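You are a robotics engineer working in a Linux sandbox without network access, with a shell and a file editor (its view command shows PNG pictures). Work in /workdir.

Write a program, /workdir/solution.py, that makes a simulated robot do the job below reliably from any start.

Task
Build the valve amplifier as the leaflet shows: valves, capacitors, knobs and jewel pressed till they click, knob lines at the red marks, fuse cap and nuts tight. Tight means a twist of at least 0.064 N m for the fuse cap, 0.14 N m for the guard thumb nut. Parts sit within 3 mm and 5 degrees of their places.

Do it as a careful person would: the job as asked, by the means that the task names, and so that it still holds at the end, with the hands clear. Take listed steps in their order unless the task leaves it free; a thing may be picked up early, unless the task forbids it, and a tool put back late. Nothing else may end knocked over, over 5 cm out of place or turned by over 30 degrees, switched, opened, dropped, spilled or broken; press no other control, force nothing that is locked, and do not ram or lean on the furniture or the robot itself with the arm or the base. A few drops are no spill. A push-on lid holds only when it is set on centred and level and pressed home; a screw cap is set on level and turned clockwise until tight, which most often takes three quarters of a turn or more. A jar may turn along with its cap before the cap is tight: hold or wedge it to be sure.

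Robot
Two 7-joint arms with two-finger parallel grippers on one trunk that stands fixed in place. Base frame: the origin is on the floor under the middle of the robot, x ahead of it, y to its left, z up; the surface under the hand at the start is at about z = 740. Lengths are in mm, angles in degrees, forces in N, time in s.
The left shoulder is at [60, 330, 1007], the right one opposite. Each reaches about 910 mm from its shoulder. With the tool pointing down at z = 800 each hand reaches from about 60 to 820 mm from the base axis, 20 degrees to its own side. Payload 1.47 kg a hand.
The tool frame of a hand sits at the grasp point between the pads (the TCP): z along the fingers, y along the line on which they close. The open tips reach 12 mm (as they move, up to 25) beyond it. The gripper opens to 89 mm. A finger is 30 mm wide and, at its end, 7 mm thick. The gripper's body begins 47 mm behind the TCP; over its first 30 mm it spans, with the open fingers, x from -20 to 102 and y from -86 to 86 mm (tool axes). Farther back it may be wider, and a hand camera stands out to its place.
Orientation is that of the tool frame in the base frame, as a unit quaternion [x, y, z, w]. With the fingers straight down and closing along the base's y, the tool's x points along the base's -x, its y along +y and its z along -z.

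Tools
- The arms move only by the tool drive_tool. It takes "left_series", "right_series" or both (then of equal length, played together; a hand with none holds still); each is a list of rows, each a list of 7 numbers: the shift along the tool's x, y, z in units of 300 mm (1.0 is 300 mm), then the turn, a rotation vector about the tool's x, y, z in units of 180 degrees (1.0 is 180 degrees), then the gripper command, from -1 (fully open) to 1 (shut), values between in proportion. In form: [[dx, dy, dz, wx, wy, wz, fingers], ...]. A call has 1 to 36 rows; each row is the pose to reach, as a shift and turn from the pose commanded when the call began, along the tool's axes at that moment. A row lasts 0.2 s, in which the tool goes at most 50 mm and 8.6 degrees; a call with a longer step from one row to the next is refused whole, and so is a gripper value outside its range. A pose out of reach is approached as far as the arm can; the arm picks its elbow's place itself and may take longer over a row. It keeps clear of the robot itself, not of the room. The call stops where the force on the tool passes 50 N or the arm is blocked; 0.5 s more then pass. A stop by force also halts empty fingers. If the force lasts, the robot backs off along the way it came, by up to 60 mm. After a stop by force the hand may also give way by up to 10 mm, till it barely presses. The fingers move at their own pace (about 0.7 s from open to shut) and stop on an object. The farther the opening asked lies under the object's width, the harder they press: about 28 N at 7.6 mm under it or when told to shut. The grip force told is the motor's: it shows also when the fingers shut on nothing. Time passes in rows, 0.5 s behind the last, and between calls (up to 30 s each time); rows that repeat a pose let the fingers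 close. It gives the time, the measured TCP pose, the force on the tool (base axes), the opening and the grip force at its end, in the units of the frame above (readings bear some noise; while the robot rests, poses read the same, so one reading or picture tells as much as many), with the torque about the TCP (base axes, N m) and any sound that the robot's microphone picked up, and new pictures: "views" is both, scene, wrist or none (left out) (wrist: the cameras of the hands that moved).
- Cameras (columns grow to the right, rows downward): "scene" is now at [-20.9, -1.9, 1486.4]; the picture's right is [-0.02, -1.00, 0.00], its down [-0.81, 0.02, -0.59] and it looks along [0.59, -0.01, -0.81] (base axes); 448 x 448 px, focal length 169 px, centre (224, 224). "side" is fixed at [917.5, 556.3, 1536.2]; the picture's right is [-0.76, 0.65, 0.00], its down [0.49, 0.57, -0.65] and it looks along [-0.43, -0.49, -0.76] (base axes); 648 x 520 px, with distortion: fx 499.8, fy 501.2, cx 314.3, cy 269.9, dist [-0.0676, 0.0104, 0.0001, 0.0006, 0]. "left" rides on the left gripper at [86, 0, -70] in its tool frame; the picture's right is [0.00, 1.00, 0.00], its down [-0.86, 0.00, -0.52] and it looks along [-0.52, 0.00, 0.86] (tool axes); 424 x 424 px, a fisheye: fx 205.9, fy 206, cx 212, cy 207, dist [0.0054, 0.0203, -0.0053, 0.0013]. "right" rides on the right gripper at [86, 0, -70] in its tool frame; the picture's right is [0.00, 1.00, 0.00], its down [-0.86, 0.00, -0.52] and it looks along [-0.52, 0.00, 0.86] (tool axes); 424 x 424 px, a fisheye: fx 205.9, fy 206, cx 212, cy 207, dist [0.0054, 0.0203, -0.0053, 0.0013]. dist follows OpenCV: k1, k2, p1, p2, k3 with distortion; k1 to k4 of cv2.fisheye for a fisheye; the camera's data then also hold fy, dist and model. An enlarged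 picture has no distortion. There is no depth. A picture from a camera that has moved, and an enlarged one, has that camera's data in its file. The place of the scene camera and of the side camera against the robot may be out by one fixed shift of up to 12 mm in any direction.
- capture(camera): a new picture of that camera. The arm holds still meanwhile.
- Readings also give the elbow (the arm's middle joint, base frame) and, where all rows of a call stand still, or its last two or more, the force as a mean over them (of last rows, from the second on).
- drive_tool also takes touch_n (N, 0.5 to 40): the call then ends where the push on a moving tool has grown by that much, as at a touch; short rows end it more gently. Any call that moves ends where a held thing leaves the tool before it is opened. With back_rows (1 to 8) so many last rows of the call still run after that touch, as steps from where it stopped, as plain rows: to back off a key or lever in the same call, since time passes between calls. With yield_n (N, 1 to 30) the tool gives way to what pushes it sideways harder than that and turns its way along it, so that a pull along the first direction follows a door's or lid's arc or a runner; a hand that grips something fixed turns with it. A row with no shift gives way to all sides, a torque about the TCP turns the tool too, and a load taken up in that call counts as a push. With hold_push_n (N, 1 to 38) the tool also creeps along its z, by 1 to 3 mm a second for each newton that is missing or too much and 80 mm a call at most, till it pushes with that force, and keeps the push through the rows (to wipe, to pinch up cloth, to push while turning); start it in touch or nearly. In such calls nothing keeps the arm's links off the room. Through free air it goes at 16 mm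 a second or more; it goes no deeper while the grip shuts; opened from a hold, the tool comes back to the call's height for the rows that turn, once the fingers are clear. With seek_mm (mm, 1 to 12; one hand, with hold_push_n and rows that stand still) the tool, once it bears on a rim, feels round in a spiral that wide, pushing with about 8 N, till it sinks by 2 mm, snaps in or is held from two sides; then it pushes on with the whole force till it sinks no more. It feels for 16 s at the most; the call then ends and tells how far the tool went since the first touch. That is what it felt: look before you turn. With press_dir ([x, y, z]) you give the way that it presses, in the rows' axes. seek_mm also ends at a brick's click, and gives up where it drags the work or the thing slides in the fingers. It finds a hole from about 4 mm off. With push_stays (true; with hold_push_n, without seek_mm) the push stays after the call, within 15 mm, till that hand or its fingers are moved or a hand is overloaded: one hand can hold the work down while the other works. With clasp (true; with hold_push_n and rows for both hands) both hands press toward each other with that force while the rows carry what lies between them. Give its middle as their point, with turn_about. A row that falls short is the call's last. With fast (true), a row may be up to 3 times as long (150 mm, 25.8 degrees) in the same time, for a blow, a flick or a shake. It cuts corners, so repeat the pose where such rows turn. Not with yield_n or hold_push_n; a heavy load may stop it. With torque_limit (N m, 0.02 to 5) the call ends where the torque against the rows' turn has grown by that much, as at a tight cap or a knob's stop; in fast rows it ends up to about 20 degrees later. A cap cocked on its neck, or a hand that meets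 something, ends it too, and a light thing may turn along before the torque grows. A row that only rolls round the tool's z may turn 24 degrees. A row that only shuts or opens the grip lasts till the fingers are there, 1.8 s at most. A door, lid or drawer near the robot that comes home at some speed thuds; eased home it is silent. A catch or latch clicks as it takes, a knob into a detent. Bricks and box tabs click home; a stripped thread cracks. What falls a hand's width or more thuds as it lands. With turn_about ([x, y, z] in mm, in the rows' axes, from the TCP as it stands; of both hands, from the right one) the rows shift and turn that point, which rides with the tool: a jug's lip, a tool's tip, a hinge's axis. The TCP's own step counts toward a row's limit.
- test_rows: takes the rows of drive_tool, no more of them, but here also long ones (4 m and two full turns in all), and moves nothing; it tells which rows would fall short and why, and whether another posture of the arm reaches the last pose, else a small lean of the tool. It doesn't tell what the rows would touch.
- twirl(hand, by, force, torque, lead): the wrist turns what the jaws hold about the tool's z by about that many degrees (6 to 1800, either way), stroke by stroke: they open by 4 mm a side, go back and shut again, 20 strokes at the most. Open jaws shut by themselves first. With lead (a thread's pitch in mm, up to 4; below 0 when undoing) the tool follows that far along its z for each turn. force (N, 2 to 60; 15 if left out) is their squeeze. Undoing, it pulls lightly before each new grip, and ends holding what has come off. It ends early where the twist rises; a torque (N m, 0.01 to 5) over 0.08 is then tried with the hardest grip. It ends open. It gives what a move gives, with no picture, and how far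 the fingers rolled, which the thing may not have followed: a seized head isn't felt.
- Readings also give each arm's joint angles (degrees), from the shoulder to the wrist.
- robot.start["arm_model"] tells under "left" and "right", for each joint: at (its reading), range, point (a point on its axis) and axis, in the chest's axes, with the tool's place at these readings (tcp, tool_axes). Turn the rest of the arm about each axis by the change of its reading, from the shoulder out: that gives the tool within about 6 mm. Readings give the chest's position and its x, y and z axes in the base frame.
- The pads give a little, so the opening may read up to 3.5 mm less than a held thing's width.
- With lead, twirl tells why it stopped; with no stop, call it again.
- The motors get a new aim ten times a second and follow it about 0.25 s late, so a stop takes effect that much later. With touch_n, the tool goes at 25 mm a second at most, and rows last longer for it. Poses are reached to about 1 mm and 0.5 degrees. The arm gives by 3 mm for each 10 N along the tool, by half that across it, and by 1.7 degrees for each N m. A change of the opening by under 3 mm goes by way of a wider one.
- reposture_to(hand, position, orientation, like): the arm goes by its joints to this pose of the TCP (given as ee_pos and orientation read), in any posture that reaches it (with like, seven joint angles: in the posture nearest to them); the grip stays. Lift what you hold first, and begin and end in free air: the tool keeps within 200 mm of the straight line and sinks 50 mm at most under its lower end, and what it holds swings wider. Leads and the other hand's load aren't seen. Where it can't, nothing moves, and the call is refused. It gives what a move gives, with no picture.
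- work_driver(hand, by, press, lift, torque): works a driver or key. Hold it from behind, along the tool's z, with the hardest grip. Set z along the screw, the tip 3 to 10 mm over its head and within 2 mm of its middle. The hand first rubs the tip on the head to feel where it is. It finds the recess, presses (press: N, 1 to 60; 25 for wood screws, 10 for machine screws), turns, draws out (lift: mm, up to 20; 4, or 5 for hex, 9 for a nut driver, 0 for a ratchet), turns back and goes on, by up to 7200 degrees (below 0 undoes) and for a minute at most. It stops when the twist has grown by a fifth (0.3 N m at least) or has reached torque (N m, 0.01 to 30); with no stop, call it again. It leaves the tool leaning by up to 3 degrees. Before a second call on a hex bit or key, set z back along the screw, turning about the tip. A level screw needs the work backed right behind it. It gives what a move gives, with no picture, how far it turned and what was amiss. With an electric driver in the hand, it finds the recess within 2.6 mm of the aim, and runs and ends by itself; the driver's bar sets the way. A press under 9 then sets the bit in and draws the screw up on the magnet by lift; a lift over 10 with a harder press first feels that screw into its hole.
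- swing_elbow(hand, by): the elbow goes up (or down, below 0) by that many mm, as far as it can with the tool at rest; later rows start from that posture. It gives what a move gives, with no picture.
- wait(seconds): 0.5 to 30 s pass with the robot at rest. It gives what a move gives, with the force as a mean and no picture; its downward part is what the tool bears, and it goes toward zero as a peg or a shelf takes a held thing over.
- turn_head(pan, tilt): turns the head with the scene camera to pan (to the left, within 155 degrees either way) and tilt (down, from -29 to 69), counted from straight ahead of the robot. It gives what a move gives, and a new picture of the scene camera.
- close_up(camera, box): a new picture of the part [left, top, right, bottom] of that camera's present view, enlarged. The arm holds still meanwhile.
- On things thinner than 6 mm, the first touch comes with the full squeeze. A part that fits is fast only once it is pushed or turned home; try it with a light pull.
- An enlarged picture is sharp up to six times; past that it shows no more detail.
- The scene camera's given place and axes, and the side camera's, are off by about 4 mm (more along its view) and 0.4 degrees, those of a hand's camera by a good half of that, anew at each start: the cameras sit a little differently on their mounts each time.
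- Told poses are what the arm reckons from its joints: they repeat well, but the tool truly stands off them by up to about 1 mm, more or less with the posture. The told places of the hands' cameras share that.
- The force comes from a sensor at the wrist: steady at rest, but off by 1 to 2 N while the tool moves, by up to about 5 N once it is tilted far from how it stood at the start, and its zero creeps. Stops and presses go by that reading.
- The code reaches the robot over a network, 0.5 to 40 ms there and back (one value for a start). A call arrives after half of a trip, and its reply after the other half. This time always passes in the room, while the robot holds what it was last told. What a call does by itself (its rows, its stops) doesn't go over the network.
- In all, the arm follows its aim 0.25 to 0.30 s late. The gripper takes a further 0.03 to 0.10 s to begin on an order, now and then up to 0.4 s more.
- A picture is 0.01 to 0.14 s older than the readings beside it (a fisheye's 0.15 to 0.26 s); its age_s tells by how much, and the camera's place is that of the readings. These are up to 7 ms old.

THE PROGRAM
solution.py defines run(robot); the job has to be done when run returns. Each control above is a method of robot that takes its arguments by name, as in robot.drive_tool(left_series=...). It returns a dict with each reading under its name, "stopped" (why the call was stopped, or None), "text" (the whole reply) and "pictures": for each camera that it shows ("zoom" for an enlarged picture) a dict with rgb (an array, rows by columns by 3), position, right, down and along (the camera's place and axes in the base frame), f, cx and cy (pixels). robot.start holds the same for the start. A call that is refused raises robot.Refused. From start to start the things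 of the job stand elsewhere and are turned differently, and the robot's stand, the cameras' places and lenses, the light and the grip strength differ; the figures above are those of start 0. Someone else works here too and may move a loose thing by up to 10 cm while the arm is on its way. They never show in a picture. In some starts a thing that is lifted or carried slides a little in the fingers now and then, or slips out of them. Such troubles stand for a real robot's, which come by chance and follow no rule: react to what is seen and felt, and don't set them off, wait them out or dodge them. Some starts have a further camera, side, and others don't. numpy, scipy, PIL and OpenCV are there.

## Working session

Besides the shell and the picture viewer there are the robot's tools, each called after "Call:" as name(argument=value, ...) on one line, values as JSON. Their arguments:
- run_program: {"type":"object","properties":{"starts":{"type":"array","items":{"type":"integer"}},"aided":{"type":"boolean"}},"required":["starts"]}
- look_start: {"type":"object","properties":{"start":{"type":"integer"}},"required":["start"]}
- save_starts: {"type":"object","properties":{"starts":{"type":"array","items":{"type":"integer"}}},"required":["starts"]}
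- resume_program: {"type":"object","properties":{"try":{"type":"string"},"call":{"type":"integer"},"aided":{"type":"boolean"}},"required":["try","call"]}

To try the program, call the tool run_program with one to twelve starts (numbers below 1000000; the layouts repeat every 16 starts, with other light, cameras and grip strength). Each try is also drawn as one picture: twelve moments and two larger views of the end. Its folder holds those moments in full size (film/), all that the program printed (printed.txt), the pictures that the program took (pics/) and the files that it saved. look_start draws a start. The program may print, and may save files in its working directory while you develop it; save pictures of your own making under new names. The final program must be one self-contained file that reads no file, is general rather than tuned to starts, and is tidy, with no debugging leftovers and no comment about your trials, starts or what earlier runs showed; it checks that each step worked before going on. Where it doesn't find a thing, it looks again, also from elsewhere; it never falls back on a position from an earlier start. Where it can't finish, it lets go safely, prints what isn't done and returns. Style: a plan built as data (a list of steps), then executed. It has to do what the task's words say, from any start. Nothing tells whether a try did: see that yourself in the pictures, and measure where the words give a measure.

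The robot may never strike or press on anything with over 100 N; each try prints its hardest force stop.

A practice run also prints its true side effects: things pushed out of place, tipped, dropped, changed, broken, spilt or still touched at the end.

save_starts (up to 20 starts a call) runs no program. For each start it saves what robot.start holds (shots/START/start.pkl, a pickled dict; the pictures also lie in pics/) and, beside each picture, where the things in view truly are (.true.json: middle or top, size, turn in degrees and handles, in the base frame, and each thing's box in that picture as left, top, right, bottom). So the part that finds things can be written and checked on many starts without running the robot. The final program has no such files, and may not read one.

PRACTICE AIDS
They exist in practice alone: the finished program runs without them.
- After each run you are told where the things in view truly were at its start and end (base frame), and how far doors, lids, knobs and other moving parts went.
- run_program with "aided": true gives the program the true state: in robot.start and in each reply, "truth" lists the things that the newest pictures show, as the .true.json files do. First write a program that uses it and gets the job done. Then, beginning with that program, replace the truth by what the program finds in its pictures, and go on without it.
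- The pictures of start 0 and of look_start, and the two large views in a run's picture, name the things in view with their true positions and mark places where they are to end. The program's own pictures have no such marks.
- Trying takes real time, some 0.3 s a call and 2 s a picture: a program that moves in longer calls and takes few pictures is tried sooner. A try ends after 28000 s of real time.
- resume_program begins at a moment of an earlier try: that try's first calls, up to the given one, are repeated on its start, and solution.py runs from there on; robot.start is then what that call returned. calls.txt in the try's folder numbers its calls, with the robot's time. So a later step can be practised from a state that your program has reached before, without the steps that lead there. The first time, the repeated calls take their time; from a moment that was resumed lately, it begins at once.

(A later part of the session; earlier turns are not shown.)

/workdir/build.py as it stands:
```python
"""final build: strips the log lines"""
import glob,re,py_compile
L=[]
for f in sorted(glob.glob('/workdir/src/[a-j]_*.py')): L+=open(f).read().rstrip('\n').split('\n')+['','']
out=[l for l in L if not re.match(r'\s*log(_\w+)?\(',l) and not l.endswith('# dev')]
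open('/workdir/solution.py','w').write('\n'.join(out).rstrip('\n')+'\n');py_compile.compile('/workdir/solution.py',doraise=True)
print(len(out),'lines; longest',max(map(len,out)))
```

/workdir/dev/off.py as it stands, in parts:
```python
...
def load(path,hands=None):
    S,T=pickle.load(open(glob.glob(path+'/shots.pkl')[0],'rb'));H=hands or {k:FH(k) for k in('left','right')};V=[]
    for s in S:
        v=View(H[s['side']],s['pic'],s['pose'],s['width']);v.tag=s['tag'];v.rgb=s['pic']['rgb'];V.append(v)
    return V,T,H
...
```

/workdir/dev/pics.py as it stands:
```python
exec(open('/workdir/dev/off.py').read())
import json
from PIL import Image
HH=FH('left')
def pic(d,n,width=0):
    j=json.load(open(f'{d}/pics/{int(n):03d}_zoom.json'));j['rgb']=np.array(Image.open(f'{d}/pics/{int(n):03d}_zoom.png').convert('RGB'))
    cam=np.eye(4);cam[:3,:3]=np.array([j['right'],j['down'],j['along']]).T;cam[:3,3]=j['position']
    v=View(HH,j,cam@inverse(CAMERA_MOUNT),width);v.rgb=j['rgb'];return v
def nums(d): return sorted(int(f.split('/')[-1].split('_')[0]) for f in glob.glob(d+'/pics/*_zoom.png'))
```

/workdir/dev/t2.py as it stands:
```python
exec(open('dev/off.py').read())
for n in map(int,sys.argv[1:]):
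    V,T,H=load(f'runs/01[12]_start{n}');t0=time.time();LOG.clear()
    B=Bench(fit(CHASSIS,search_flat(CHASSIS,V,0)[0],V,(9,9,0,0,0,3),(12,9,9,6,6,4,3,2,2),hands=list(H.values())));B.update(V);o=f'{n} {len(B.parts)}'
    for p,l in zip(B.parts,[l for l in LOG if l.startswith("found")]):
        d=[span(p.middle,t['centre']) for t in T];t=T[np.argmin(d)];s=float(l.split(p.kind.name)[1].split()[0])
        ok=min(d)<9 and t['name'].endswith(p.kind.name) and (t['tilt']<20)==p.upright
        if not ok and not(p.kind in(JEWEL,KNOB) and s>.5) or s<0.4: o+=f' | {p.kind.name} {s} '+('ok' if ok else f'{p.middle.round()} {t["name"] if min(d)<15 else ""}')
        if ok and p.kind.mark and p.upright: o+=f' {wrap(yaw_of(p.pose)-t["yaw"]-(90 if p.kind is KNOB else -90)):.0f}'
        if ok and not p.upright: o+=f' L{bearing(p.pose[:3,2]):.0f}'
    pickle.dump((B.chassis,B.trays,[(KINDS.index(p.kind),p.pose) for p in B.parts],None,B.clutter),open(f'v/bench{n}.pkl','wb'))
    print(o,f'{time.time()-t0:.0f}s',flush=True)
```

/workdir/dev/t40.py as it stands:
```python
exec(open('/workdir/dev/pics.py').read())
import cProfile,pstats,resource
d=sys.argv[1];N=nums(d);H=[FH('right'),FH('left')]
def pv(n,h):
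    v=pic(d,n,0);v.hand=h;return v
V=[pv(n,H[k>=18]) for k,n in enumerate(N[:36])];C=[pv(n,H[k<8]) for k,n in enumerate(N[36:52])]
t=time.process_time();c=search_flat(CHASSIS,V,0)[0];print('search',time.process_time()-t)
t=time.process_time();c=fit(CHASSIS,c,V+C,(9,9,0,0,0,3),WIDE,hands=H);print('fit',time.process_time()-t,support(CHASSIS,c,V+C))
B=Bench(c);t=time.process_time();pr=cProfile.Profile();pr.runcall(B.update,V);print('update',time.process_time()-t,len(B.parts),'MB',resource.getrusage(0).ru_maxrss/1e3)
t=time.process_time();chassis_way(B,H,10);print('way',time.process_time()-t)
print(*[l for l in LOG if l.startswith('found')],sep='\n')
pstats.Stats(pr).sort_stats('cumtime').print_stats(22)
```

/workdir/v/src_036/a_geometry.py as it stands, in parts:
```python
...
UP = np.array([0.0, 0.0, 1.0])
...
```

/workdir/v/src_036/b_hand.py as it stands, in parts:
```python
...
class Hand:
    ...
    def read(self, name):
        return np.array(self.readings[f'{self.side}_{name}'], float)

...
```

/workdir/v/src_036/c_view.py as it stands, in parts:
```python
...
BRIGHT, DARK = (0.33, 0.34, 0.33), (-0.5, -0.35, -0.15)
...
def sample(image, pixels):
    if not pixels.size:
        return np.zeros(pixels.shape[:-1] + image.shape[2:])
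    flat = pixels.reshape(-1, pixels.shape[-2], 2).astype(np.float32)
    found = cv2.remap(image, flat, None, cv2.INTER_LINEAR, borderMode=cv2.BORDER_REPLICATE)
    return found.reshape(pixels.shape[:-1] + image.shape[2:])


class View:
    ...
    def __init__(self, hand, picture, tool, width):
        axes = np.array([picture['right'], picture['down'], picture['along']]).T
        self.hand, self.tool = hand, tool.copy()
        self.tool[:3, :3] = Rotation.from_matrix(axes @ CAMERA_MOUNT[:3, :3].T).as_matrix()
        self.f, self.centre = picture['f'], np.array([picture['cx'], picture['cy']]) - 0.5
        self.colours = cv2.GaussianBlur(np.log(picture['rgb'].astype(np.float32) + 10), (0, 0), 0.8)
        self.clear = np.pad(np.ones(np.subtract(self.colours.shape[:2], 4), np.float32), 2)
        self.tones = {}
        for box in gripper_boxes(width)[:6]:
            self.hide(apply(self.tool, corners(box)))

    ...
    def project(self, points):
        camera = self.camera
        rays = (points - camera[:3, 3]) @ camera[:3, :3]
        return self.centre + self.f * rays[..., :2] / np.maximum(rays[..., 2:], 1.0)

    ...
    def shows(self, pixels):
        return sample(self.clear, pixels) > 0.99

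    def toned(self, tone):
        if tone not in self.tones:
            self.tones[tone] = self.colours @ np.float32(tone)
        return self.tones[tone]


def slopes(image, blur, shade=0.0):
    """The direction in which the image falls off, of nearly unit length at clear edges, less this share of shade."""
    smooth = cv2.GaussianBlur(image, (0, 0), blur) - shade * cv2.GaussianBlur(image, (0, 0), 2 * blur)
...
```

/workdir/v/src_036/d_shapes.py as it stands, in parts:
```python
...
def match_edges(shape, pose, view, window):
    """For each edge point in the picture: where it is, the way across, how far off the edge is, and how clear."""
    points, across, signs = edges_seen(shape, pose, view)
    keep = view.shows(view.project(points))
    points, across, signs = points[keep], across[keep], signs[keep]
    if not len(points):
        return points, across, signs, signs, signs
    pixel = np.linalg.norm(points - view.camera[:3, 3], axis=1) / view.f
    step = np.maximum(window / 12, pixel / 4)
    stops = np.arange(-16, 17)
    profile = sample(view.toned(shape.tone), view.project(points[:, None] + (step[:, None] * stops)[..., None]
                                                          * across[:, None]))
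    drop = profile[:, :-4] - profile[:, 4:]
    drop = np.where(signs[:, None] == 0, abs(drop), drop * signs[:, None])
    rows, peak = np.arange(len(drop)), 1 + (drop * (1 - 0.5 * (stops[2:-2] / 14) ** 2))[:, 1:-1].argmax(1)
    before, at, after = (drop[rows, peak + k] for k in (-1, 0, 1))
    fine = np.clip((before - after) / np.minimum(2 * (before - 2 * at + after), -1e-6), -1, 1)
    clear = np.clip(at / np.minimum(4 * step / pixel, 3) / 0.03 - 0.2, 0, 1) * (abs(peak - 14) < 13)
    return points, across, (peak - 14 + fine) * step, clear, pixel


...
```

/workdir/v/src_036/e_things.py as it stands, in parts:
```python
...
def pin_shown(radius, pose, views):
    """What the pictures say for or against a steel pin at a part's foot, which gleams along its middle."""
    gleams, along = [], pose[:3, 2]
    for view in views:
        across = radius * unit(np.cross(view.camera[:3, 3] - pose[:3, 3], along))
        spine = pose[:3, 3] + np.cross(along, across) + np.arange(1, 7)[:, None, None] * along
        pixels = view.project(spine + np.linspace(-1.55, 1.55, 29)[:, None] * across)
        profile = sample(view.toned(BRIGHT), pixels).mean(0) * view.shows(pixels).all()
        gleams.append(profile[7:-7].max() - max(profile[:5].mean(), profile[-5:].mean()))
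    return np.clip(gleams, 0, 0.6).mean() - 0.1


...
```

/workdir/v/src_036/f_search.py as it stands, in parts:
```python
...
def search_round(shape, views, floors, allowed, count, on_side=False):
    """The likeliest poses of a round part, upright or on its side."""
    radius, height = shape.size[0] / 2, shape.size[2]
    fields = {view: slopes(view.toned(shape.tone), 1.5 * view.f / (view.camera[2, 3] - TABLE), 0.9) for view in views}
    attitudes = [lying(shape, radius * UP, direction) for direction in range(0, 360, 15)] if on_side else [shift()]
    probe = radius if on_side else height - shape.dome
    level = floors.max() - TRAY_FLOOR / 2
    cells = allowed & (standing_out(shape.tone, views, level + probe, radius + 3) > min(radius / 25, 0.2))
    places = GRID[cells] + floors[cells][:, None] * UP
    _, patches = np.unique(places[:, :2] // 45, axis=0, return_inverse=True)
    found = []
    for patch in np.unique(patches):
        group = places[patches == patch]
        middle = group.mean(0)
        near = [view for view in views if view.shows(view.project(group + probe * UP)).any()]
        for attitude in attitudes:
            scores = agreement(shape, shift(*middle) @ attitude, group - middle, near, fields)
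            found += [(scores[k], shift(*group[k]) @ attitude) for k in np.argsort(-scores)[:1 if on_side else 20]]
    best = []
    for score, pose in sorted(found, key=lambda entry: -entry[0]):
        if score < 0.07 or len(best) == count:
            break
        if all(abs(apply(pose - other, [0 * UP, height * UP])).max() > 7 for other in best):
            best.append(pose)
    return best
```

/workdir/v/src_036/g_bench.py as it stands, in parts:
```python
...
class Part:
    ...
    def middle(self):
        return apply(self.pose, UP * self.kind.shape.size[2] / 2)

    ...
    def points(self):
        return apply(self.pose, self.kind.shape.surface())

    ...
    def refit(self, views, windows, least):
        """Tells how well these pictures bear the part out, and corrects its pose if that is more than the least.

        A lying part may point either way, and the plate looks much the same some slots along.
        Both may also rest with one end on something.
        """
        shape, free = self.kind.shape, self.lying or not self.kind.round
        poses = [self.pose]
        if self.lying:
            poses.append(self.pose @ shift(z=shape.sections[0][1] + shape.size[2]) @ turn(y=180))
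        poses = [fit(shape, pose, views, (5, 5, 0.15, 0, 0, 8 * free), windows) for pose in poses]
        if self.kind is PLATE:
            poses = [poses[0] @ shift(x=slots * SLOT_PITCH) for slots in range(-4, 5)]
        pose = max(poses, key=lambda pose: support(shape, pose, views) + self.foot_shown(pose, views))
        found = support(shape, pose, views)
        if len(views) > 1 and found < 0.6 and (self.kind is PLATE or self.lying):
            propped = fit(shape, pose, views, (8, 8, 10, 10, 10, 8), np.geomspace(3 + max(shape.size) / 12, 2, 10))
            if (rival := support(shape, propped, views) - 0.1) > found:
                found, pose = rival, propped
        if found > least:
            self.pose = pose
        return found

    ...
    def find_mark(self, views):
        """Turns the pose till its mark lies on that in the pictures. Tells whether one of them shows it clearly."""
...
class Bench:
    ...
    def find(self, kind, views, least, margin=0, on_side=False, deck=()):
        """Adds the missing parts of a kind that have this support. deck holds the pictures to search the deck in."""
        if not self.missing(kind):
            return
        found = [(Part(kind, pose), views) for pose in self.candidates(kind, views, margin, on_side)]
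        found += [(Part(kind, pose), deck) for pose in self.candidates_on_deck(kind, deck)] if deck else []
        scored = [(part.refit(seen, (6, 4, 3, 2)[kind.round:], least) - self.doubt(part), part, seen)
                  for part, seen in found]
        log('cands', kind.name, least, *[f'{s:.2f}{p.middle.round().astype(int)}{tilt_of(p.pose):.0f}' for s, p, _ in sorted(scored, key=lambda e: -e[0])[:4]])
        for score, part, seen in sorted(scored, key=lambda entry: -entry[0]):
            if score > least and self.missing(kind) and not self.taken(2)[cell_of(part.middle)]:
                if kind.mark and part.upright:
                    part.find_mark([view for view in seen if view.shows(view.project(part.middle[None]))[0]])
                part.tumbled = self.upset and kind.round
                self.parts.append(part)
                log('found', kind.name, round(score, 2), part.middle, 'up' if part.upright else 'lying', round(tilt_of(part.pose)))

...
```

```bash
cd /workdir && grep -n "toned\|tones" src/*.py dev/t*.py | cut -c1-170; python3 - <<'E'
def sub(f,a,b):
    s=open(f).read();assert s.count(a)==1,(f,a,s.count(a));open(f,'w').write(s.replace(a,b))
sub('src/c_view.py',"        self.tones = {}\n","")
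sub('src/c_view.py','''    def toned(self, tone):
        if tone not in self.tones:
            self.tones[tone] = self.colours @ np.float32(tone)
        return self.tones[tone]
''','''    def toned(self, tone):
        return cv2.transform(self.colours, np.float32([tone]))


def showing(views, points):
    """The views in which some of these points are in sight."""
    return [view for view in views if view.shows(view.project(points)).any()]
''')
sub('src/d_shapes.py','''    profile = sample(view.toned(shape.tone), view.project(points[:, None] + (step[:, None] * stops)[..., None]
                                                          * across[:, None]))
''','''    probes = points[:, None] + (step[:, None] * stops)[..., None] * across[:, None]
    profile = sample(view.colours, view.project(probes)) @ shape.tone
''')
sub('src/e_things.py',"profile = sample(view.toned(BRIGHT), pixels).mean(0) * view.shows(pixels).all()","profile = sample(view.colours, pixels).mean(0) @ BRIGHT * view.shows(pixels).all()")
sub('src/f_search.py',"        near = [view for view in views if view.shows(view.project(group + probe * UP)).any()]\n","        near = showing(views, group + probe * UP)\n")
sub('src/g_bench.py',"part.find_mark([view for view in seen if view.shows(view.project(part.middle[None]))[0]])","part.find_mark(showing(seen, part.middle[None]))")
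sub('src/g_bench.py','''        poses = [self.pose]
        if self.lying:''','''        poses, views = [self.pose], showing(views, self.points()) or views[:1]
        if self.lying:''')
E
OMP_NUM_THREADS=1 python3 dev/t40.py runs/036_start76 | cut -c1-150
```

```text
src/c_view.py:25:        self.tones = {}
src/c_view.py:52:    def toned(self, tone):
src/c_view.py:53:        if tone not in self.tones:
src/c_view.py:54:            self.tones[tone] = self.colours @ np.float32(tone)
src/c_view.py:55:        return self.tones[tone]
src/d_shapes.py:145:    profile = sample(view.toned(shape.tone), view.project(points[:, None] + (step[:, None] * stops)[..., None]
src/e_things.py:56:        profile = sample(view.toned(BRIGHT), pixels).mean(0) * view.shows(pixels).all()
src/f_search.py:27:        image, shown = from_above(view, cv2.GaussianBlur(view.toned(shape.tone), (0, 0), 1.5), floor + height)
src/f_search.py:80:        contrast = cv2.morphologyEx(view.toned(tone), cv2.MORPH_GRADIENT, np.ones((across, across)))
src/f_search.py:104:    fields = {view: slopes(view.toned(shape.tone), 1.5 * view.f / (view.camera[2, 3] - TABLE), 0.9) for view in views}
dev/t3.py:6:    F={v: slopes(v.toned(sh.tone), 1.8 * v.f / (v.camera[2, 3] - TABLE)) for v in V}
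dev/t31.py:8:fields = {view: slopes(view.toned(shape.tone), 1.5 * view.f / (view.camera[2, 3] - TABLE), 0.9) for view in V}
dev/t36.py:16:    pr=sample(v.toned(tone),v.project(P)).mean(0)
search 1.155929637
fit 0.5807901040000001 0.6699476721400496
update 61.85578332800001 17 MB 404.424
way 1.03649403
found guard plate 0.59 [749.49 335.6  757.07] up 0
found transformer cover 0.45 [661.07 412.   771.  ] up 0
found knob 0.84 [ 562.94 -309.79  754.87] up 0
found knob 0.78 [ 585.02 -237.05  754.88] up 0
found fuse cap 0.71 [530.68 331.37 750.95] up 0
found jewel 0.78 [ 578.51 -349.13  752.86] up 0
found thumb nut 0.58 [809.49 500.21 747.01] up 0
found thumb nut 0.58 [604.46 419.12 753.02] up 0
found sleeve 0.67 [669.56 251.23 788.42] up 0
found sleeve 0.67 [669.47 311.49 788.42] up 0
found large valve 0.66 [ 801.81 -122.71  776.85] up 0
found small valve 0.79 [ 628.14 -227.69  774.27] up 0
found small valve 0.57 [ 651.14 -278.5   774.25] up 0
found fuse 0.67 [591.45 251.16 762.02] up 0
found capacitor 0.6 [ 888.53 -335.52  752.39] lying 90
found capacitor 0.52 [ 690.2  -372.78  758.43] lying 90
found large valve 0.62 [ 820.22 -283.23  753.47] lying 90
         28795822 function calls (28793834 primitive calls) in 61.405 seconds

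   Ordered by: cumulative time
   List reduced from 314 to 22 due to restriction <22>

   ncalls  tottime  percall  cumtime  percall filename:lineno(function)
        1    0.002    0.002   61.405   61.405 src/g_bench.py:101(update)
       35    0.003    0.000   58.160    1.662 src/g_bench.py:191(find)
       13    0.071    0.005   50.282    3.868 src/g_bench.py:160(candidates)
       15    0.429    0.029   42.742    2.849 src/f_search.py:101(search_round)
    11743    2.834    0.000   32.324    0.003 src/f_search.py:86(agreement)
    57737    1.769    0.000   21.491    0.000 src/d_shapes.py:124(edges_seen)
    51065    2.339    0.000   14.067    0.000 src/d_shapes.py:105(edges)
   270148    8.985    0.000    9.332    0.000 src/c_view.py:38(project)
        6    0.295    0.049    8.658    1.443 src/f_search.py:23(search_flat)
  1138573    7.437    0.000    7.437    0.000 {method 'reduce' of 'numpy.ufunc' objects}
    13565    1.069    0.000    6.035    0.000 src/d_shapes.py:135(match_edges)
      217    0.005    0.000    5.922    0.027 src/g_bench.py:39(refit)
      720    5.473    0.008    5.473    0.008 {matchTemplate}
   227017    0.426    0.000    5.455    0.000 src/c_view.py:7(sample)
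   311026    0.153    0.000    5.250    0.000 {method 'sum' of 'numpy.ndarray' objects}
   126020    0.398    0.000    5.195    0.000 src/d_shapes.py:23(stroke)
      792    0.823    0.001    4.915    0.006 src/f_search.py:17(from_above)
   569788    1.676    0.000    4.847    0.000 src/a_geometry.py:36(unit)
   226387    4.452    0.000    4.452    0.000 {remap}
      287    0.364    0.001    4.420    0.015 src/d_shapes.py:156(fit)
```

```bash
cd /workdir && python3 build.py; export OMP_NUM_THREADS=1; (timeout 560 python3 dev/t2.py 16 17 18 19 20 21 22 23 > v/t2a.txt 2>&1 &); timeout 560 python3 dev/t2.py 24 25 26 27 28 29 30 31 > v/t2b.txt 2>&1; sleep 10; cut -c1-220 v/t2a.txt v/t2b.txt; python3 dev/t36.py | cut -c1-50 | awk '{print $2,$3,$4,$5,$6}' | sort | uniq -c; cp solution.py v/final_037.py; rm -rf v/src_037; cp -r src v/src_037
```

```text
1796 lines; longest 120
16 17 1 1 -1 -1 2 -2 28s
17 17 1 -0 -0 2 L121 39s
18 17 0 1 -2 -4 0 43s
19 17 -1 1 0 0 5 -0 26s
20 17 -2 1 -0 2 0 1 25s
21 17 -0 -0 -1 -3 0 25s
22 17 -1 1 2 0 -0 L24 45s
24 17 1 0 -2 3 -1 28s
25 17 1 -1 -1 2 4 25s
26 17 1 -1 -10 2 -1 26s
27 17 -0 -0 -1 -0 -2 24s
28 17 -1 -1 -2 1 L-15 L-9 L11 53s
29 17 0 -0 -1 0 0 L59 34s
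30 17 0 0 29 -1 -1 26s
31 17 1 -1 -0 1 1 25s
     20 [1, 1, 1, 1] 1
```

Call:
run_program(starts=[84,85,86,87,88,89,92,93])

```text
start 84: the program ran to its end; ended at 1940 s after 1271 calls; force stops 0; side effects: none; picture: runs/037_start84/film.png
truly, at the start (base frame, mm): amplifier chassis middle [557.0, -19.0, 815.0], turned -26.0 degrees; guard plate middle [800.0, 285.0, 757.0], turned -90.0 degrees; transformer cover middle [712.0, 360.0, 771.0], turned -90.0 degrees; fuse middle [642.0, 200.0, 762.0], turned -90.0 degrees; spacer sleeve middle [720.0, 260.0, 788.0], turned -90.0 degrees; spacer sleeve middle [720.0, 200.0, 788.0], turned -90.0 degrees; fuse cap middle [540.0, 260.0, 751.0], turned -19.0 degrees; guard thumb nut middle [589.0, 497.0, 747.0], turned 76.0 degrees; guard thumb nut middle [449.0, 384.0, 747.0], turned 41.0 degrees; large valve middle [794.0, -95.0, 776.0], turned -137.0 degrees; small valve middle [688.0, -242.0, 773.0], turned -71.0 degrees; capacitor middle [725.0, -410.0, 774.0], turned -87.0 degrees; pointer knob middle [645.0, -270.0, 755.0], turned -57.0 degrees; large valve middle [937.0, -311.0, 776.0], turned 4.0 degrees; small valve middle [720.0, -339.0, 773.0], turned -32.0 degrees; capacitor middle [896.0, -407.0, 767.0], turned -25.0 degrees
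truly, at the end (base frame, mm): amplifier chassis middle [539.0, 5.0, 815.0], turned -22.0 degrees; guard plate middle [534.0, -6.0, 876.0], turned -22.0 degrees; transformer cover middle [562.0, 61.0, 814.0], turned -22.0 degrees; fuse middle [606.0, -97.0, 805.0], turned 144.0 degrees; spacer sleeve middle [639.0, -47.0, 831.0], turned -107.0 degrees; spacer sleeve middle [430.0, 35.0, 831.0], turned 162.0 degrees; fuse cap middle [606.0, -97.0, 814.0], turned -106.0 degrees; guard thumb nut middle [638.0, -47.0, 885.0], turned -24.0 degrees; guard thumb nut middle [430.0, 35.0, 885.0], turned 36.0 degrees; large valve middle [513.0, 0.0, 825.0], turned -22.0 degrees; small valve middle [474.0, 16.0, 816.0], turned -21.0 degrees; capacitor middle [488.0, 90.0, 818.0], turned -153.0 degrees; pointer knob middle [480.0, -47.0, 800.0], turned -23.0 degrees; large valve middle [554.0, -16.0, 825.0], turned -21.0 degrees; small valve middle [593.0, -31.0, 817.0], turned -20.0 degrees; capacitor middle [633.0, 32.0, 818.0], turned -62.0 degrees
starting over: the sleeve slipped out of the fingers
The amplifier is built.

start 85: the program ran to its end; ended at 2120 s after 1401 calls; force stops 0; side effects: none; picture: runs/037_start85/film.png
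truly, at the start (base frame, mm): amplifier chassis middle [697.0, -74.0, 815.0], turned 8.0 degrees; guard plate middle [821.0, 241.0, 757.0], turned -88.0 degrees; transformer cover middle [729.0, 328.0, 771.0], turned 71.0 degrees; fuse middle [666.0, 149.0, 762.0], turned -88.0 degrees; spacer sleeve middle [742.0, 212.0, 788.0], turned -88.0 degrees; spacer sleeve middle [744.0, 152.0, 788.0], turned -88.0 degrees; fuse cap middle [708.0, 249.0, 757.0], turned -107.0 degrees; guard thumb nut middle [633.0, 362.0, 753.0], turned 6.0 degrees; guard thumb nut middle [572.0, 260.0, 747.0], turned 22.0 degrees; large valve middle [862.0, -288.0, 776.0], turned -1.0 degrees; small valve middle [717.0, -247.0, 767.0], turned -34.0 degrees; capacitor middle [686.0, -422.0, 773.0], turned -137.0 degrees; pointer knob middle [662.0, -284.0, 755.0], turned 85.0 degrees; large valve middle [889.0, -382.0, 776.0], turned -56.0 degrees; small valve middle [709.0, -375.0, 773.0], turned -35.0 degrees; capacitor middle [814.0, -462.0, 773.0], turned 120.0 degrees
truly, at the end (base frame, mm): amplifier chassis middle [534.0, -52.0, 815.0], turned 26.0 degrees; guard plate middle [539.0, -63.0, 876.0], turned 26.0 degrees; transformer cover middle [507.0, 2.0, 814.0], turned 26.0 degrees; fuse middle [654.0, -71.0, 805.0], turned -151.0 degrees; spacer sleeve middle [439.0, -111.0, 831.0], turned 139.0 degrees; spacer sleeve middle [640.0, -14.0, 831.0], turned -69.0 degrees; fuse cap middle [654.0, -71.0, 814.0], turned -70.0 degrees; guard thumb nut middle [438.0, -112.0, 885.0], turned -47.0 degrees; guard thumb nut middle [640.0, -13.0, 885.0], turned 13.0 degrees; large valve middle [520.0, -74.0, 825.0], turned 26.0 degrees; small valve middle [597.0, -36.0, 817.0],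 turned 26.0 degrees; capacitor middle [437.0, -32.0, 818.0], turned -156.0 degrees; pointer knob middle [596.0, -99.0, 800.0], turned 27.0 degrees; large valve middle [559.0, -54.0, 825.0], turned 26.0 degrees; small valve middle [482.0, -92.0, 816.0], turned 27.0 degrees; capacitor middle [577.0, 36.0, 818.0], turned 144.0 degrees
starting over: the thumb nut is not in the grip: the fingers shut to 25.2 mm instead of 19.8 mm
starting over: the thumb nut slipped out of the fingers
The amplifier is built.

start 86: the program ran to its end; ended at 3068 s after 2358 calls; force stops 0; side effects: none; picture: runs/037_start86/film.png
truly, at the start (base frame, mm): amplifier chassis middle [557.0, -34.0, 815.0], turned -67.0 degrees; guard plate middle [700.0, 285.0, 757.0], turned -90.0 degrees; transformer cover middle [612.0, 360.0, 771.0], turned -90.0 degrees; fuse middle [542.0, 200.0, 762.0], turned -90.0 degrees; spacer sleeve middle [620.0, 260.0, 788.0], turned -90.0 degrees; spacer sleeve middle [620.0, 200.0, 788.0], turned -90.0 degrees; fuse cap middle [406.0, 341.0, 751.0], turned 54.0 degrees; guard thumb nut middle [659.0, 470.0, 747.0], turned -84.0 degrees; guard thumb nut middle [520.0, 355.0, 753.0], turned -72.0 degrees; large valve middle [737.0, -172.0, 776.0], turned 40.0 degrees; small valve middle [600.0, -244.0, 773.0], turned 112.0 degrees; capacitor middle [640.0, -395.0, 773.0], turned -94.0 degrees; pointer knob middle [551.0, -233.0, 755.0], turned -169.0 degrees; large valve middle [783.0, -310.0, 755.0], turned -66.0 degrees; small valve middle [642.0, -346.0, 773.0], turned -91.0 degrees; capacitor middle [765.0, -404.0, 767.0], turned -164.0 degrees
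truly, at the end (base frame, mm): amplifier chassis middle [407.0, -96.0, 815.0], turned -65.0 degrees; guard plate middle [397.0, -101.0, 876.0], turned -65.0 degrees; transformer cover middle [461.0, -70.0, 814.0], turned -65.0 degrees; fuse middle [387.0, -216.0, 805.0], turned -140.0 degrees; spacer sleeve middle [349.0, 1.0, 831.0], turned 137.0 degrees; spacer sleeve middle [444.0, -202.0, 831.0], turned -91.0 degrees; fuse cap middle [386.0, -216.0, 814.0], turned -47.0 degrees; guard thumb nut middle [411.0, 157.0, 750.0], turned -116.0 degrees; guard thumb nut middle [349.0, 1.0, 885.0], turned -42.0 degrees; large valve middle [385.0, -82.0, 825.0], turned -65.0 degrees; small valve middle [368.0, -43.0, 816.0], turned -66.0 degrees; capacitor middle [428.0, 1.0, 818.0], turned -69.0 degrees; pointer knob middle [359.0, -157.0, 800.0], turned -66.0 degrees; large valve middle [404.0, -121.0, 825.0], turned -64.0 degrees; small valve middle [422.0, -159.0, 817.0], turned -67.0 degrees; capacitor middle [495.0, -141.0, 819.0], turned -18.0 degrees
starting over: the thumb nut slipped out of the fingers
starting over: the thumb nut is not in the grip: the fingers shut to 0.0 mm instead of 19.8 mm
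starting over: the thumb nut is not in the grip: the fingers shut to 0.0 mm instead of 19.8 mm
starting over: the thumb nut is not in the grip: the fingers shut to 0.0 mm instead of 19.8 mm
starting over: the thumb nut is not in the grip: the fingers shut to 0.0 mm instead of 19.8 mm
starting over: the thumb nut is not in the grip: the fingers shut to 0.0 mm instead of 19.8 mm
starting over: no thumb nut is found
starting over: the thumb nut is not in the grip: the fingers shut to 0.0 mm instead of 19.8 mm
starting over: the thumb nut is not in the grip: the fingers shut to 0.0 mm instead of 19.8 mm
starting over: the thumb nut is not in the grip: the fingers shut to 0.0 mm instead of 19.8 mm
starting over: the thumb nut is not in the grip: the fingers shut to 0.0 mm instead of 19.8 mm
starting over: the thumb nut is not in the grip: the fingers shut to 0.0 mm instead of 19.8 mm
Giving up: it did not work after many tries. Not done: fit a thumb nut

start 87: the program ran to its end; ended at 1732 s after 987 calls; force stops 0; side effects: none; picture: runs/037_start87/film.png
truly, at the start (base frame, mm): amplifier chassis middle [559.0, -42.0, 815.0], turned 179.0 degrees; guard plate middle [769.0, 286.0, 757.0], turned -90.0 degrees; transformer cover middle [471.0, 173.0, 765.0], turned 132.0 degrees; fuse middle [611.0, 201.0, 762.0], turned -90.0 degrees; spacer sleeve middle [689.0, 261.0, 788.0], turned -90.0 degrees; spacer sleeve middle [689.0, 201.0, 788.0], turned -90.0 degrees; fuse cap middle [496.0, 281.0, 751.0], turned 75.0 degrees; guard thumb nut middle [441.0, 405.0, 747.0], turned 37.0 degrees; guard thumb nut middle [518.0, 346.0, 747.0], turned -155.0 degrees; large valve middle [800.0, -129.0, 776.0], turned 9.0 degrees; small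 valve middle [700.0, -198.0, 767.0], turned -20.0 degrees; capacitor middle [659.0, -435.0, 773.0], turned 67.0 degrees; pointer knob middle [627.0, -194.0, 749.0], turned 146.0 degrees; large valve middle [755.0, -344.0, 782.0], turned -126.0 degrees; small valve middle [684.0, -351.0, 773.0], turned -31.0 degrees; capacitor middle [843.0, -402.0, 752.0], turned 95.0 degrees
truly, at the end (base frame, mm): amplifier chassis middle [530.0, -41.0, 815.0], turned 176.0 degrees; guard plate middle [532.0, -28.0, 876.0], turned -5.0 degrees; transformer cover middle [526.0, -101.0, 814.0], turned 176.0 degrees; fuse middle [436.0, 36.0, 805.0], turned 175.0 degrees; spacer sleeve middle [420.0, -20.0, 831.0], turned -69.0 degrees; spacer sleeve middle [643.0, -38.0, 831.0], turned -125.0 degrees; fuse cap middle [436.0, 37.0, 814.0], turned -7.0 degrees; guard thumb nut middle [643.0, -38.0, 885.0], turned 47.0 degrees; guard thumb nut middle [420.0, -20.0, 885.0], turned 109.0 degrees; large valve middle [510.0, -25.0, 825.0], turned 176.0 degrees; small valve middle [468.0, -22.0, 816.0], turned 176.0 degrees; capacitor middle [603.0, -107.0, 818.0], turned 18.0 degrees; pointer knob middle [501.0, 32.0, 800.0], turned 176.0 degrees; large valve middle [553.0, -28.0, 825.0], turned 175.0 degrees; small valve middle [595.0, -32.0, 816.0], turned 176.0 degrees; capacitor middle [448.0, -95.0, 818.0], turned -33.0 degrees
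The amplifier is built.

start 88: the program ran to its end; ended at 1608 s after 924 calls; force stops 0; side effects: none; picture: runs/037_start88/film.png
truly, at the start (base frame, mm): amplifier chassis middle [495.0, 30.0, 815.0], turned -161.0 degrees; guard plate middle [700.0, 335.0, 757.0], turned -90.0 degrees; transformer cover middle [612.0, 381.0, 771.0], turned 166.0 degrees; fuse middle [542.0, 250.0, 762.0], turned -90.0 degrees; spacer sleeve middle [620.0, 310.0, 788.0], turned -90.0 degrees; spacer sleeve middle [620.0, 250.0, 788.0], turned -90.0 degrees; fuse cap middle [400.0, 268.0, 751.0], turned 2.0 degrees; guard thumb nut middle [330.0, 369.0, 747.0], turned -51.0 degrees; guard thumb nut middle [482.0, 328.0, 747.0], turned 118.0 degrees; large valve middle [767.0, -288.0, 776.0], turned -28.0 degrees; small valve middle [621.0, -181.0, 773.0], turned 59.0 degrees; capacitor middle [579.0, -329.0, 773.0], turned 36.0 degrees; pointer knob middle [536.0, -192.0, 755.0], turned -149.0 degrees; large valve middle [691.0, -279.0, 782.0], turned -130.0 degrees; small valve middle [630.0, -303.0, 773.0], turned -71.0 degrees; capacitor middle [725.0, -362.0, 773.0], turned -74.0 degrees
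truly, at the end (base frame, mm): amplifier chassis middle [495.0, 31.0, 815.0], turned -161.0 degrees; guard plate middle [492.0, 42.0, 876.0], turned 19.0 degrees; transformer cover middle [515.0, -27.0, 814.0], turned 19.0 degrees; fuse middle [378.0, 64.0, 805.0], turned 109.0 degrees; spacer sleeve middle [385.0, 6.0, 831.0], turned -162.0 degrees; spacer sleeve middle [598.0, 78.0, 831.0], turned -152.0 degrees; fuse cap middle [378.0, 65.0, 814.0], turned -45.0 degrees; guard thumb nut middle [597.0, 78.0, 885.0], turned -80.0 degrees; guard thumb nut middle [385.0, 6.0, 885.0], turned 59.0 degrees; large valve middle [470.0, 36.0, 825.0], turned -161.0 degrees; small valve middle [551.0, 65.0, 817.0], turned -163.0 degrees; capacitor middle [588.0, -1.0, 818.0], turned 57.0 degrees; pointer knob middle [506.0, 108.0, 800.0], turned -161.0 degrees; large valve middle [512.0, 50.0, 825.0], turned -161.0 degrees; small valve middle [430.0, 23.0, 817.0], turned -160.0 degrees; capacitor middle [440.0, -51.0, 818.0], turned -146.0 degrees
The amplifier is built.

start 89: the program ran to its end; ended at 1801 s after 1163 calls; force stops 0; side effects: none; picture: runs/037_start89/film.png
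truly, at the start (base frame, mm): amplifier chassis middle [425.0, -34.0, 815.0], turned -135.0 degrees; guard plate middle [650.0, 285.0, 757.0], turned -90.0 degrees; transformer cover middle [663.0, 93.0, 765.0], turned 83.0 degrees; fuse middle [492.0, 200.0, 762.0], turned -90.0 degrees; spacer sleeve middle [570.0, 260.0, 788.0], turned -90.0 degrees; spacer sleeve middle [570.0, 200.0, 788.0], turned -90.0 degrees; fuse cap middle [466.0, 299.0, 757.0], turned 17.0 degrees; guard thumb nut middle [452.0, 475.0, 747.0], turned -143.0 degrees; guard thumb nut middle [357.0, 335.0, 747.0], turned 158.0 degrees; large valve middle [686.0, -134.0, 776.0], turned -112.0 degrees; small valve middle [588.0, -238.0, 773.0], turned 62.0 degrees; capacitor middle [593.0, -427.0, 773.0], turned 26.0 degrees; pointer knob middle [534.0, -246.0, 755.0], turned -68.0 degrees; large valve middle [793.0, -341.0, 776.0], turned -36.0 degrees; small valve middle [590.0, -351.0, 773.0], turned -105.0 degrees; capacitor middle [775.0, -431.0, 767.0], turned -55.0 degrees
truly, at the end (base frame, mm): amplifier chassis middle [425.0, -34.0, 815.0], turned -135.0 degrees; guard plate middle [416.0, -26.0, 876.0], turned -135.0 degrees; transformer cover middle [467.0, -76.0, 814.0], turned 45.0 degrees; fuse middle [305.0, -56.0, 805.0], turned 151.0 degrees; spacer sleeve middle [495.0, 54.0, 831.0], turned 159.0 degrees; spacer sleeve middle [337.0, -105.0, 831.0], turned -90.0 degrees; fuse cap middle [305.0, -55.0, 814.0], turned -17.0 degrees; guard thumb nut middle [338.0, -105.0, 885.0], turned 45.0 degrees; guard thumb nut middle [495.0, 54.0, 885.0], turned 169.0 degrees; large valve middle [430.0, -8.0, 825.0], turned -135.0 degrees; small valve middle [460.0, 22.0,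 816.0], turned -137.0 degrees; capacitor middle [522.0, -20.0, 818.0], turned 131.0 degrees; pointer knob middle [350.0, -9.0, 800.0], turned -135.0 degrees; large valve middle [399.0, -40.0, 825.0], turned -134.0 degrees; small valve middle [370.0, -69.0, 817.0], turned -134.0 degrees; capacitor middle [413.0, -131.0, 818.0], turned -54.0 degrees
starting over: the transformer cover is not where it was seen
starting over: the jewel is not in the grip: the right hand was stopped on its way
The amplifier is built.

start 92: the program ran to its end; ended at 1939 s after 1100 calls; force stops 0; side effects: none; picture: runs/037_start92/film.png
truly, at the start (base frame, mm): amplifier chassis middle [591.0, 1.0, 815.0], turned 158.0 degrees; guard plate middle [750.0, 335.0, 757.0], turned -90.0 degrees; transformer cover middle [662.0, 410.0, 771.0], turned -90.0 degrees; fuse middle [592.0, 250.0, 762.0], turned -90.0 degrees; spacer sleeve middle [670.0, 310.0, 788.0], turned -90.0 degrees; spacer sleeve middle [670.0, 250.0, 788.0], turned -90.0 degrees; fuse cap middle [531.0, 330.0, 751.0], turned -144.0 degrees; guard thumb nut middle [809.0, 501.0, 747.0], turned 142.0 degrees; guard thumb nut middle [605.0, 418.0, 753.0], turned 12.0 degrees; large valve middle [800.0, -125.0, 776.0], turned -35.0 degrees; small valve middle [629.0, -227.0, 773.0], turned 128.0 degrees; capacitor middle [690.0, -373.0, 758.0], turned -99.0 degrees; pointer knob middle [584.0, -237.0, 755.0], turned 7.0 degrees; large valve middle [819.0, -282.0, 754.0], turned -76.0 degrees; small valve middle [650.0, -280.0, 773.0], turned -36.0 degrees; capacitor middle [888.0, -336.0, 752.0], turned 76.0 degrees
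truly, at the end (base frame, mm): amplifier chassis middle [536.0, 15.0, 815.0], turned 149.0 degrees; guard plate middle [542.0, 25.0, 876.0], turned -31.0 degrees; transformer cover middle [504.0, -37.0, 814.0], turned -31.0 degrees; fuse middle [486.0, 126.0, 805.0], turned -121.0 degrees; spacer sleeve middle [637.0, -33.0, 831.0], turned 175.0 degrees; spacer sleeve middle [447.0, 83.0, 831.0], turned -93.0 degrees; fuse cap middle [487.0, 126.0, 814.0], turned 138.0 degrees; guard thumb nut middle [446.0, 83.0, 885.0], turned 61.0 degrees; guard thumb nut middle [638.0, -33.0, 885.0], turned -6.0 degrees; large valve middle [562.0, 16.0, 825.0], turned 149.0 degrees; small valve middle [598.0, -7.0, 816.0], turned 148.0 degrees; capacitor middle [571.0, -77.0, 819.0], turned 155.0 degrees; pointer knob middle [542.0, 93.0, 800.0], turned 148.0 degrees; large valve middle [524.0, 38.0, 825.0], turned 149.0 degrees; small valve middle [488.0, 60.0, 817.0], turned 149.0 degrees; capacitor middle [438.0, 4.0, 819.0], turned -108.0 degrees
The amplifier is built.

start 93: the program ran to its end; ended at 1858 s after 1061 calls; force stops 0; side effects: none; picture: runs/037_start93/film.png
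truly, at the start (base frame, mm): amplifier chassis middle [627.0, 82.0, 815.0], turned -94.0 degrees; guard plate middle [756.0, 423.0, 757.0], turned -87.0 degrees; transformer cover middle [665.0, 469.0, 771.0], turned -70.0 degrees; spacer sleeve middle [678.0, 394.0, 788.0], turned -87.0 degrees; spacer sleeve middle [681.0, 334.0, 788.0], turned -87.0 degrees; fuse cap middle [589.0, 441.0, 757.0], turned 43.0 degrees; guard thumb nut middle [385.0, 469.0, 747.0], turned 46.0 degrees; guard thumb nut middle [505.0, 476.0, 747.0], turned 67.0 degrees; large valve middle [830.0, -185.0, 776.0], turned -121.0 degrees; small valve middle [789.0, -33.0, 767.0], turned 135.0 degrees; capacitor middle [663.0, -285.0, 758.0], turned -33.0 degrees; pointer knob middle [596.0, -175.0, 755.0], turned -62.0 degrees; large valve middle [873.0, -245.0, 776.0], turned -35.0 degrees; small valve middle [644.0, -250.0, 773.0], turned -41.0 degrees; capacitor middle [843.0, -331.0, 767.0], turned -30.0 degrees; pointer knob middle [596.0, -225.0, 755.0], turned 22.0 degrees
truly, at the end (base frame, mm): amplifier chassis middle [516.0, 78.0, 815.0], turned -95.0 degrees; guard plate middle [505.0, 79.0, 876.0], turned -95.0 degrees; transformer cover middle [576.0, 73.0, 814.0], turned 85.0 degrees; spacer sleeve middle [514.0, 191.0, 831.0], turned -165.0 degrees; spacer sleeve middle [495.0, -32.0, 831.0], turned -152.0 degrees; fuse cap middle [439.0, -16.0, 814.0], turned -54.0 degrees; guard thumb nut middle [513.0, 191.0, 885.0], turned 24.0 degrees; guard thumb nut middle [495.0, -32.0, 885.0], turned -1.0 degrees; large valve middle [504.0, 101.0, 825.0], turned -94.0 degrees; small valve middle [498.0, 16.0, 816.0], turned -96.0 degrees; capacitor middle [582.0, 152.0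, 818.0], turned -105.0 degrees; pointer knob middle [444.0, 49.0, 800.0], turned -95.0 degrees; large valve middle [500.0, 58.0, 825.0], turned -95.0 degrees; small valve middle [507.0, 143.0, 816.0], turned -96.0 degrees; capacitor middle [570.0, -4.0, 818.0], turned 85.0 degrees; pointer knob middle [449.0, 119.0, 800.0], turned -94.0 degrees
The amplifier is built.
```

```bash
cd /workdir; cat > dev/t41.py <<'E'
# montage of non-survey pictures of a final run from a picture number on
import cv2,glob,numpy as np,sys,json
d=sys.argv[1];n0=int(sys.argv[2]);cnt=int(sys.argv[3]);c=int(sys.argv[4])
F=sorted(glob.glob(f'runs/{d}/pics/*_zoom.png'),key=lambda f:int(f.split('/')[-1].split('_')[0]))
ims=[];w=1500//c
for f in F:
    n=int(f.split('/')[-1].split('_')[0]);z=json.load(open(f[:-3]+'json'))['position']
    if n<n0 or abs(z[2]-1140)<5: continue
    m=cv2.resize(cv2.imread(f),(w,w));cv2.putText(m,f'{n} {z[0]:.0f},{z[1]:.0f},{z[2]:.0f}',(3,12),0,.38,(0,255,255),1);ims.append(m)
ims=ims[:cnt];ims+=[0*ims[0]]*(-len(ims)%c)
cv2.imwrite('v/a.png',np.vstack([np.hstack(ims[i:i+c]) for i in range(0,len(ims),c)]))
E
python3 dev/t41.py 037_start86 930 64 8
```

```text
(no output)
```

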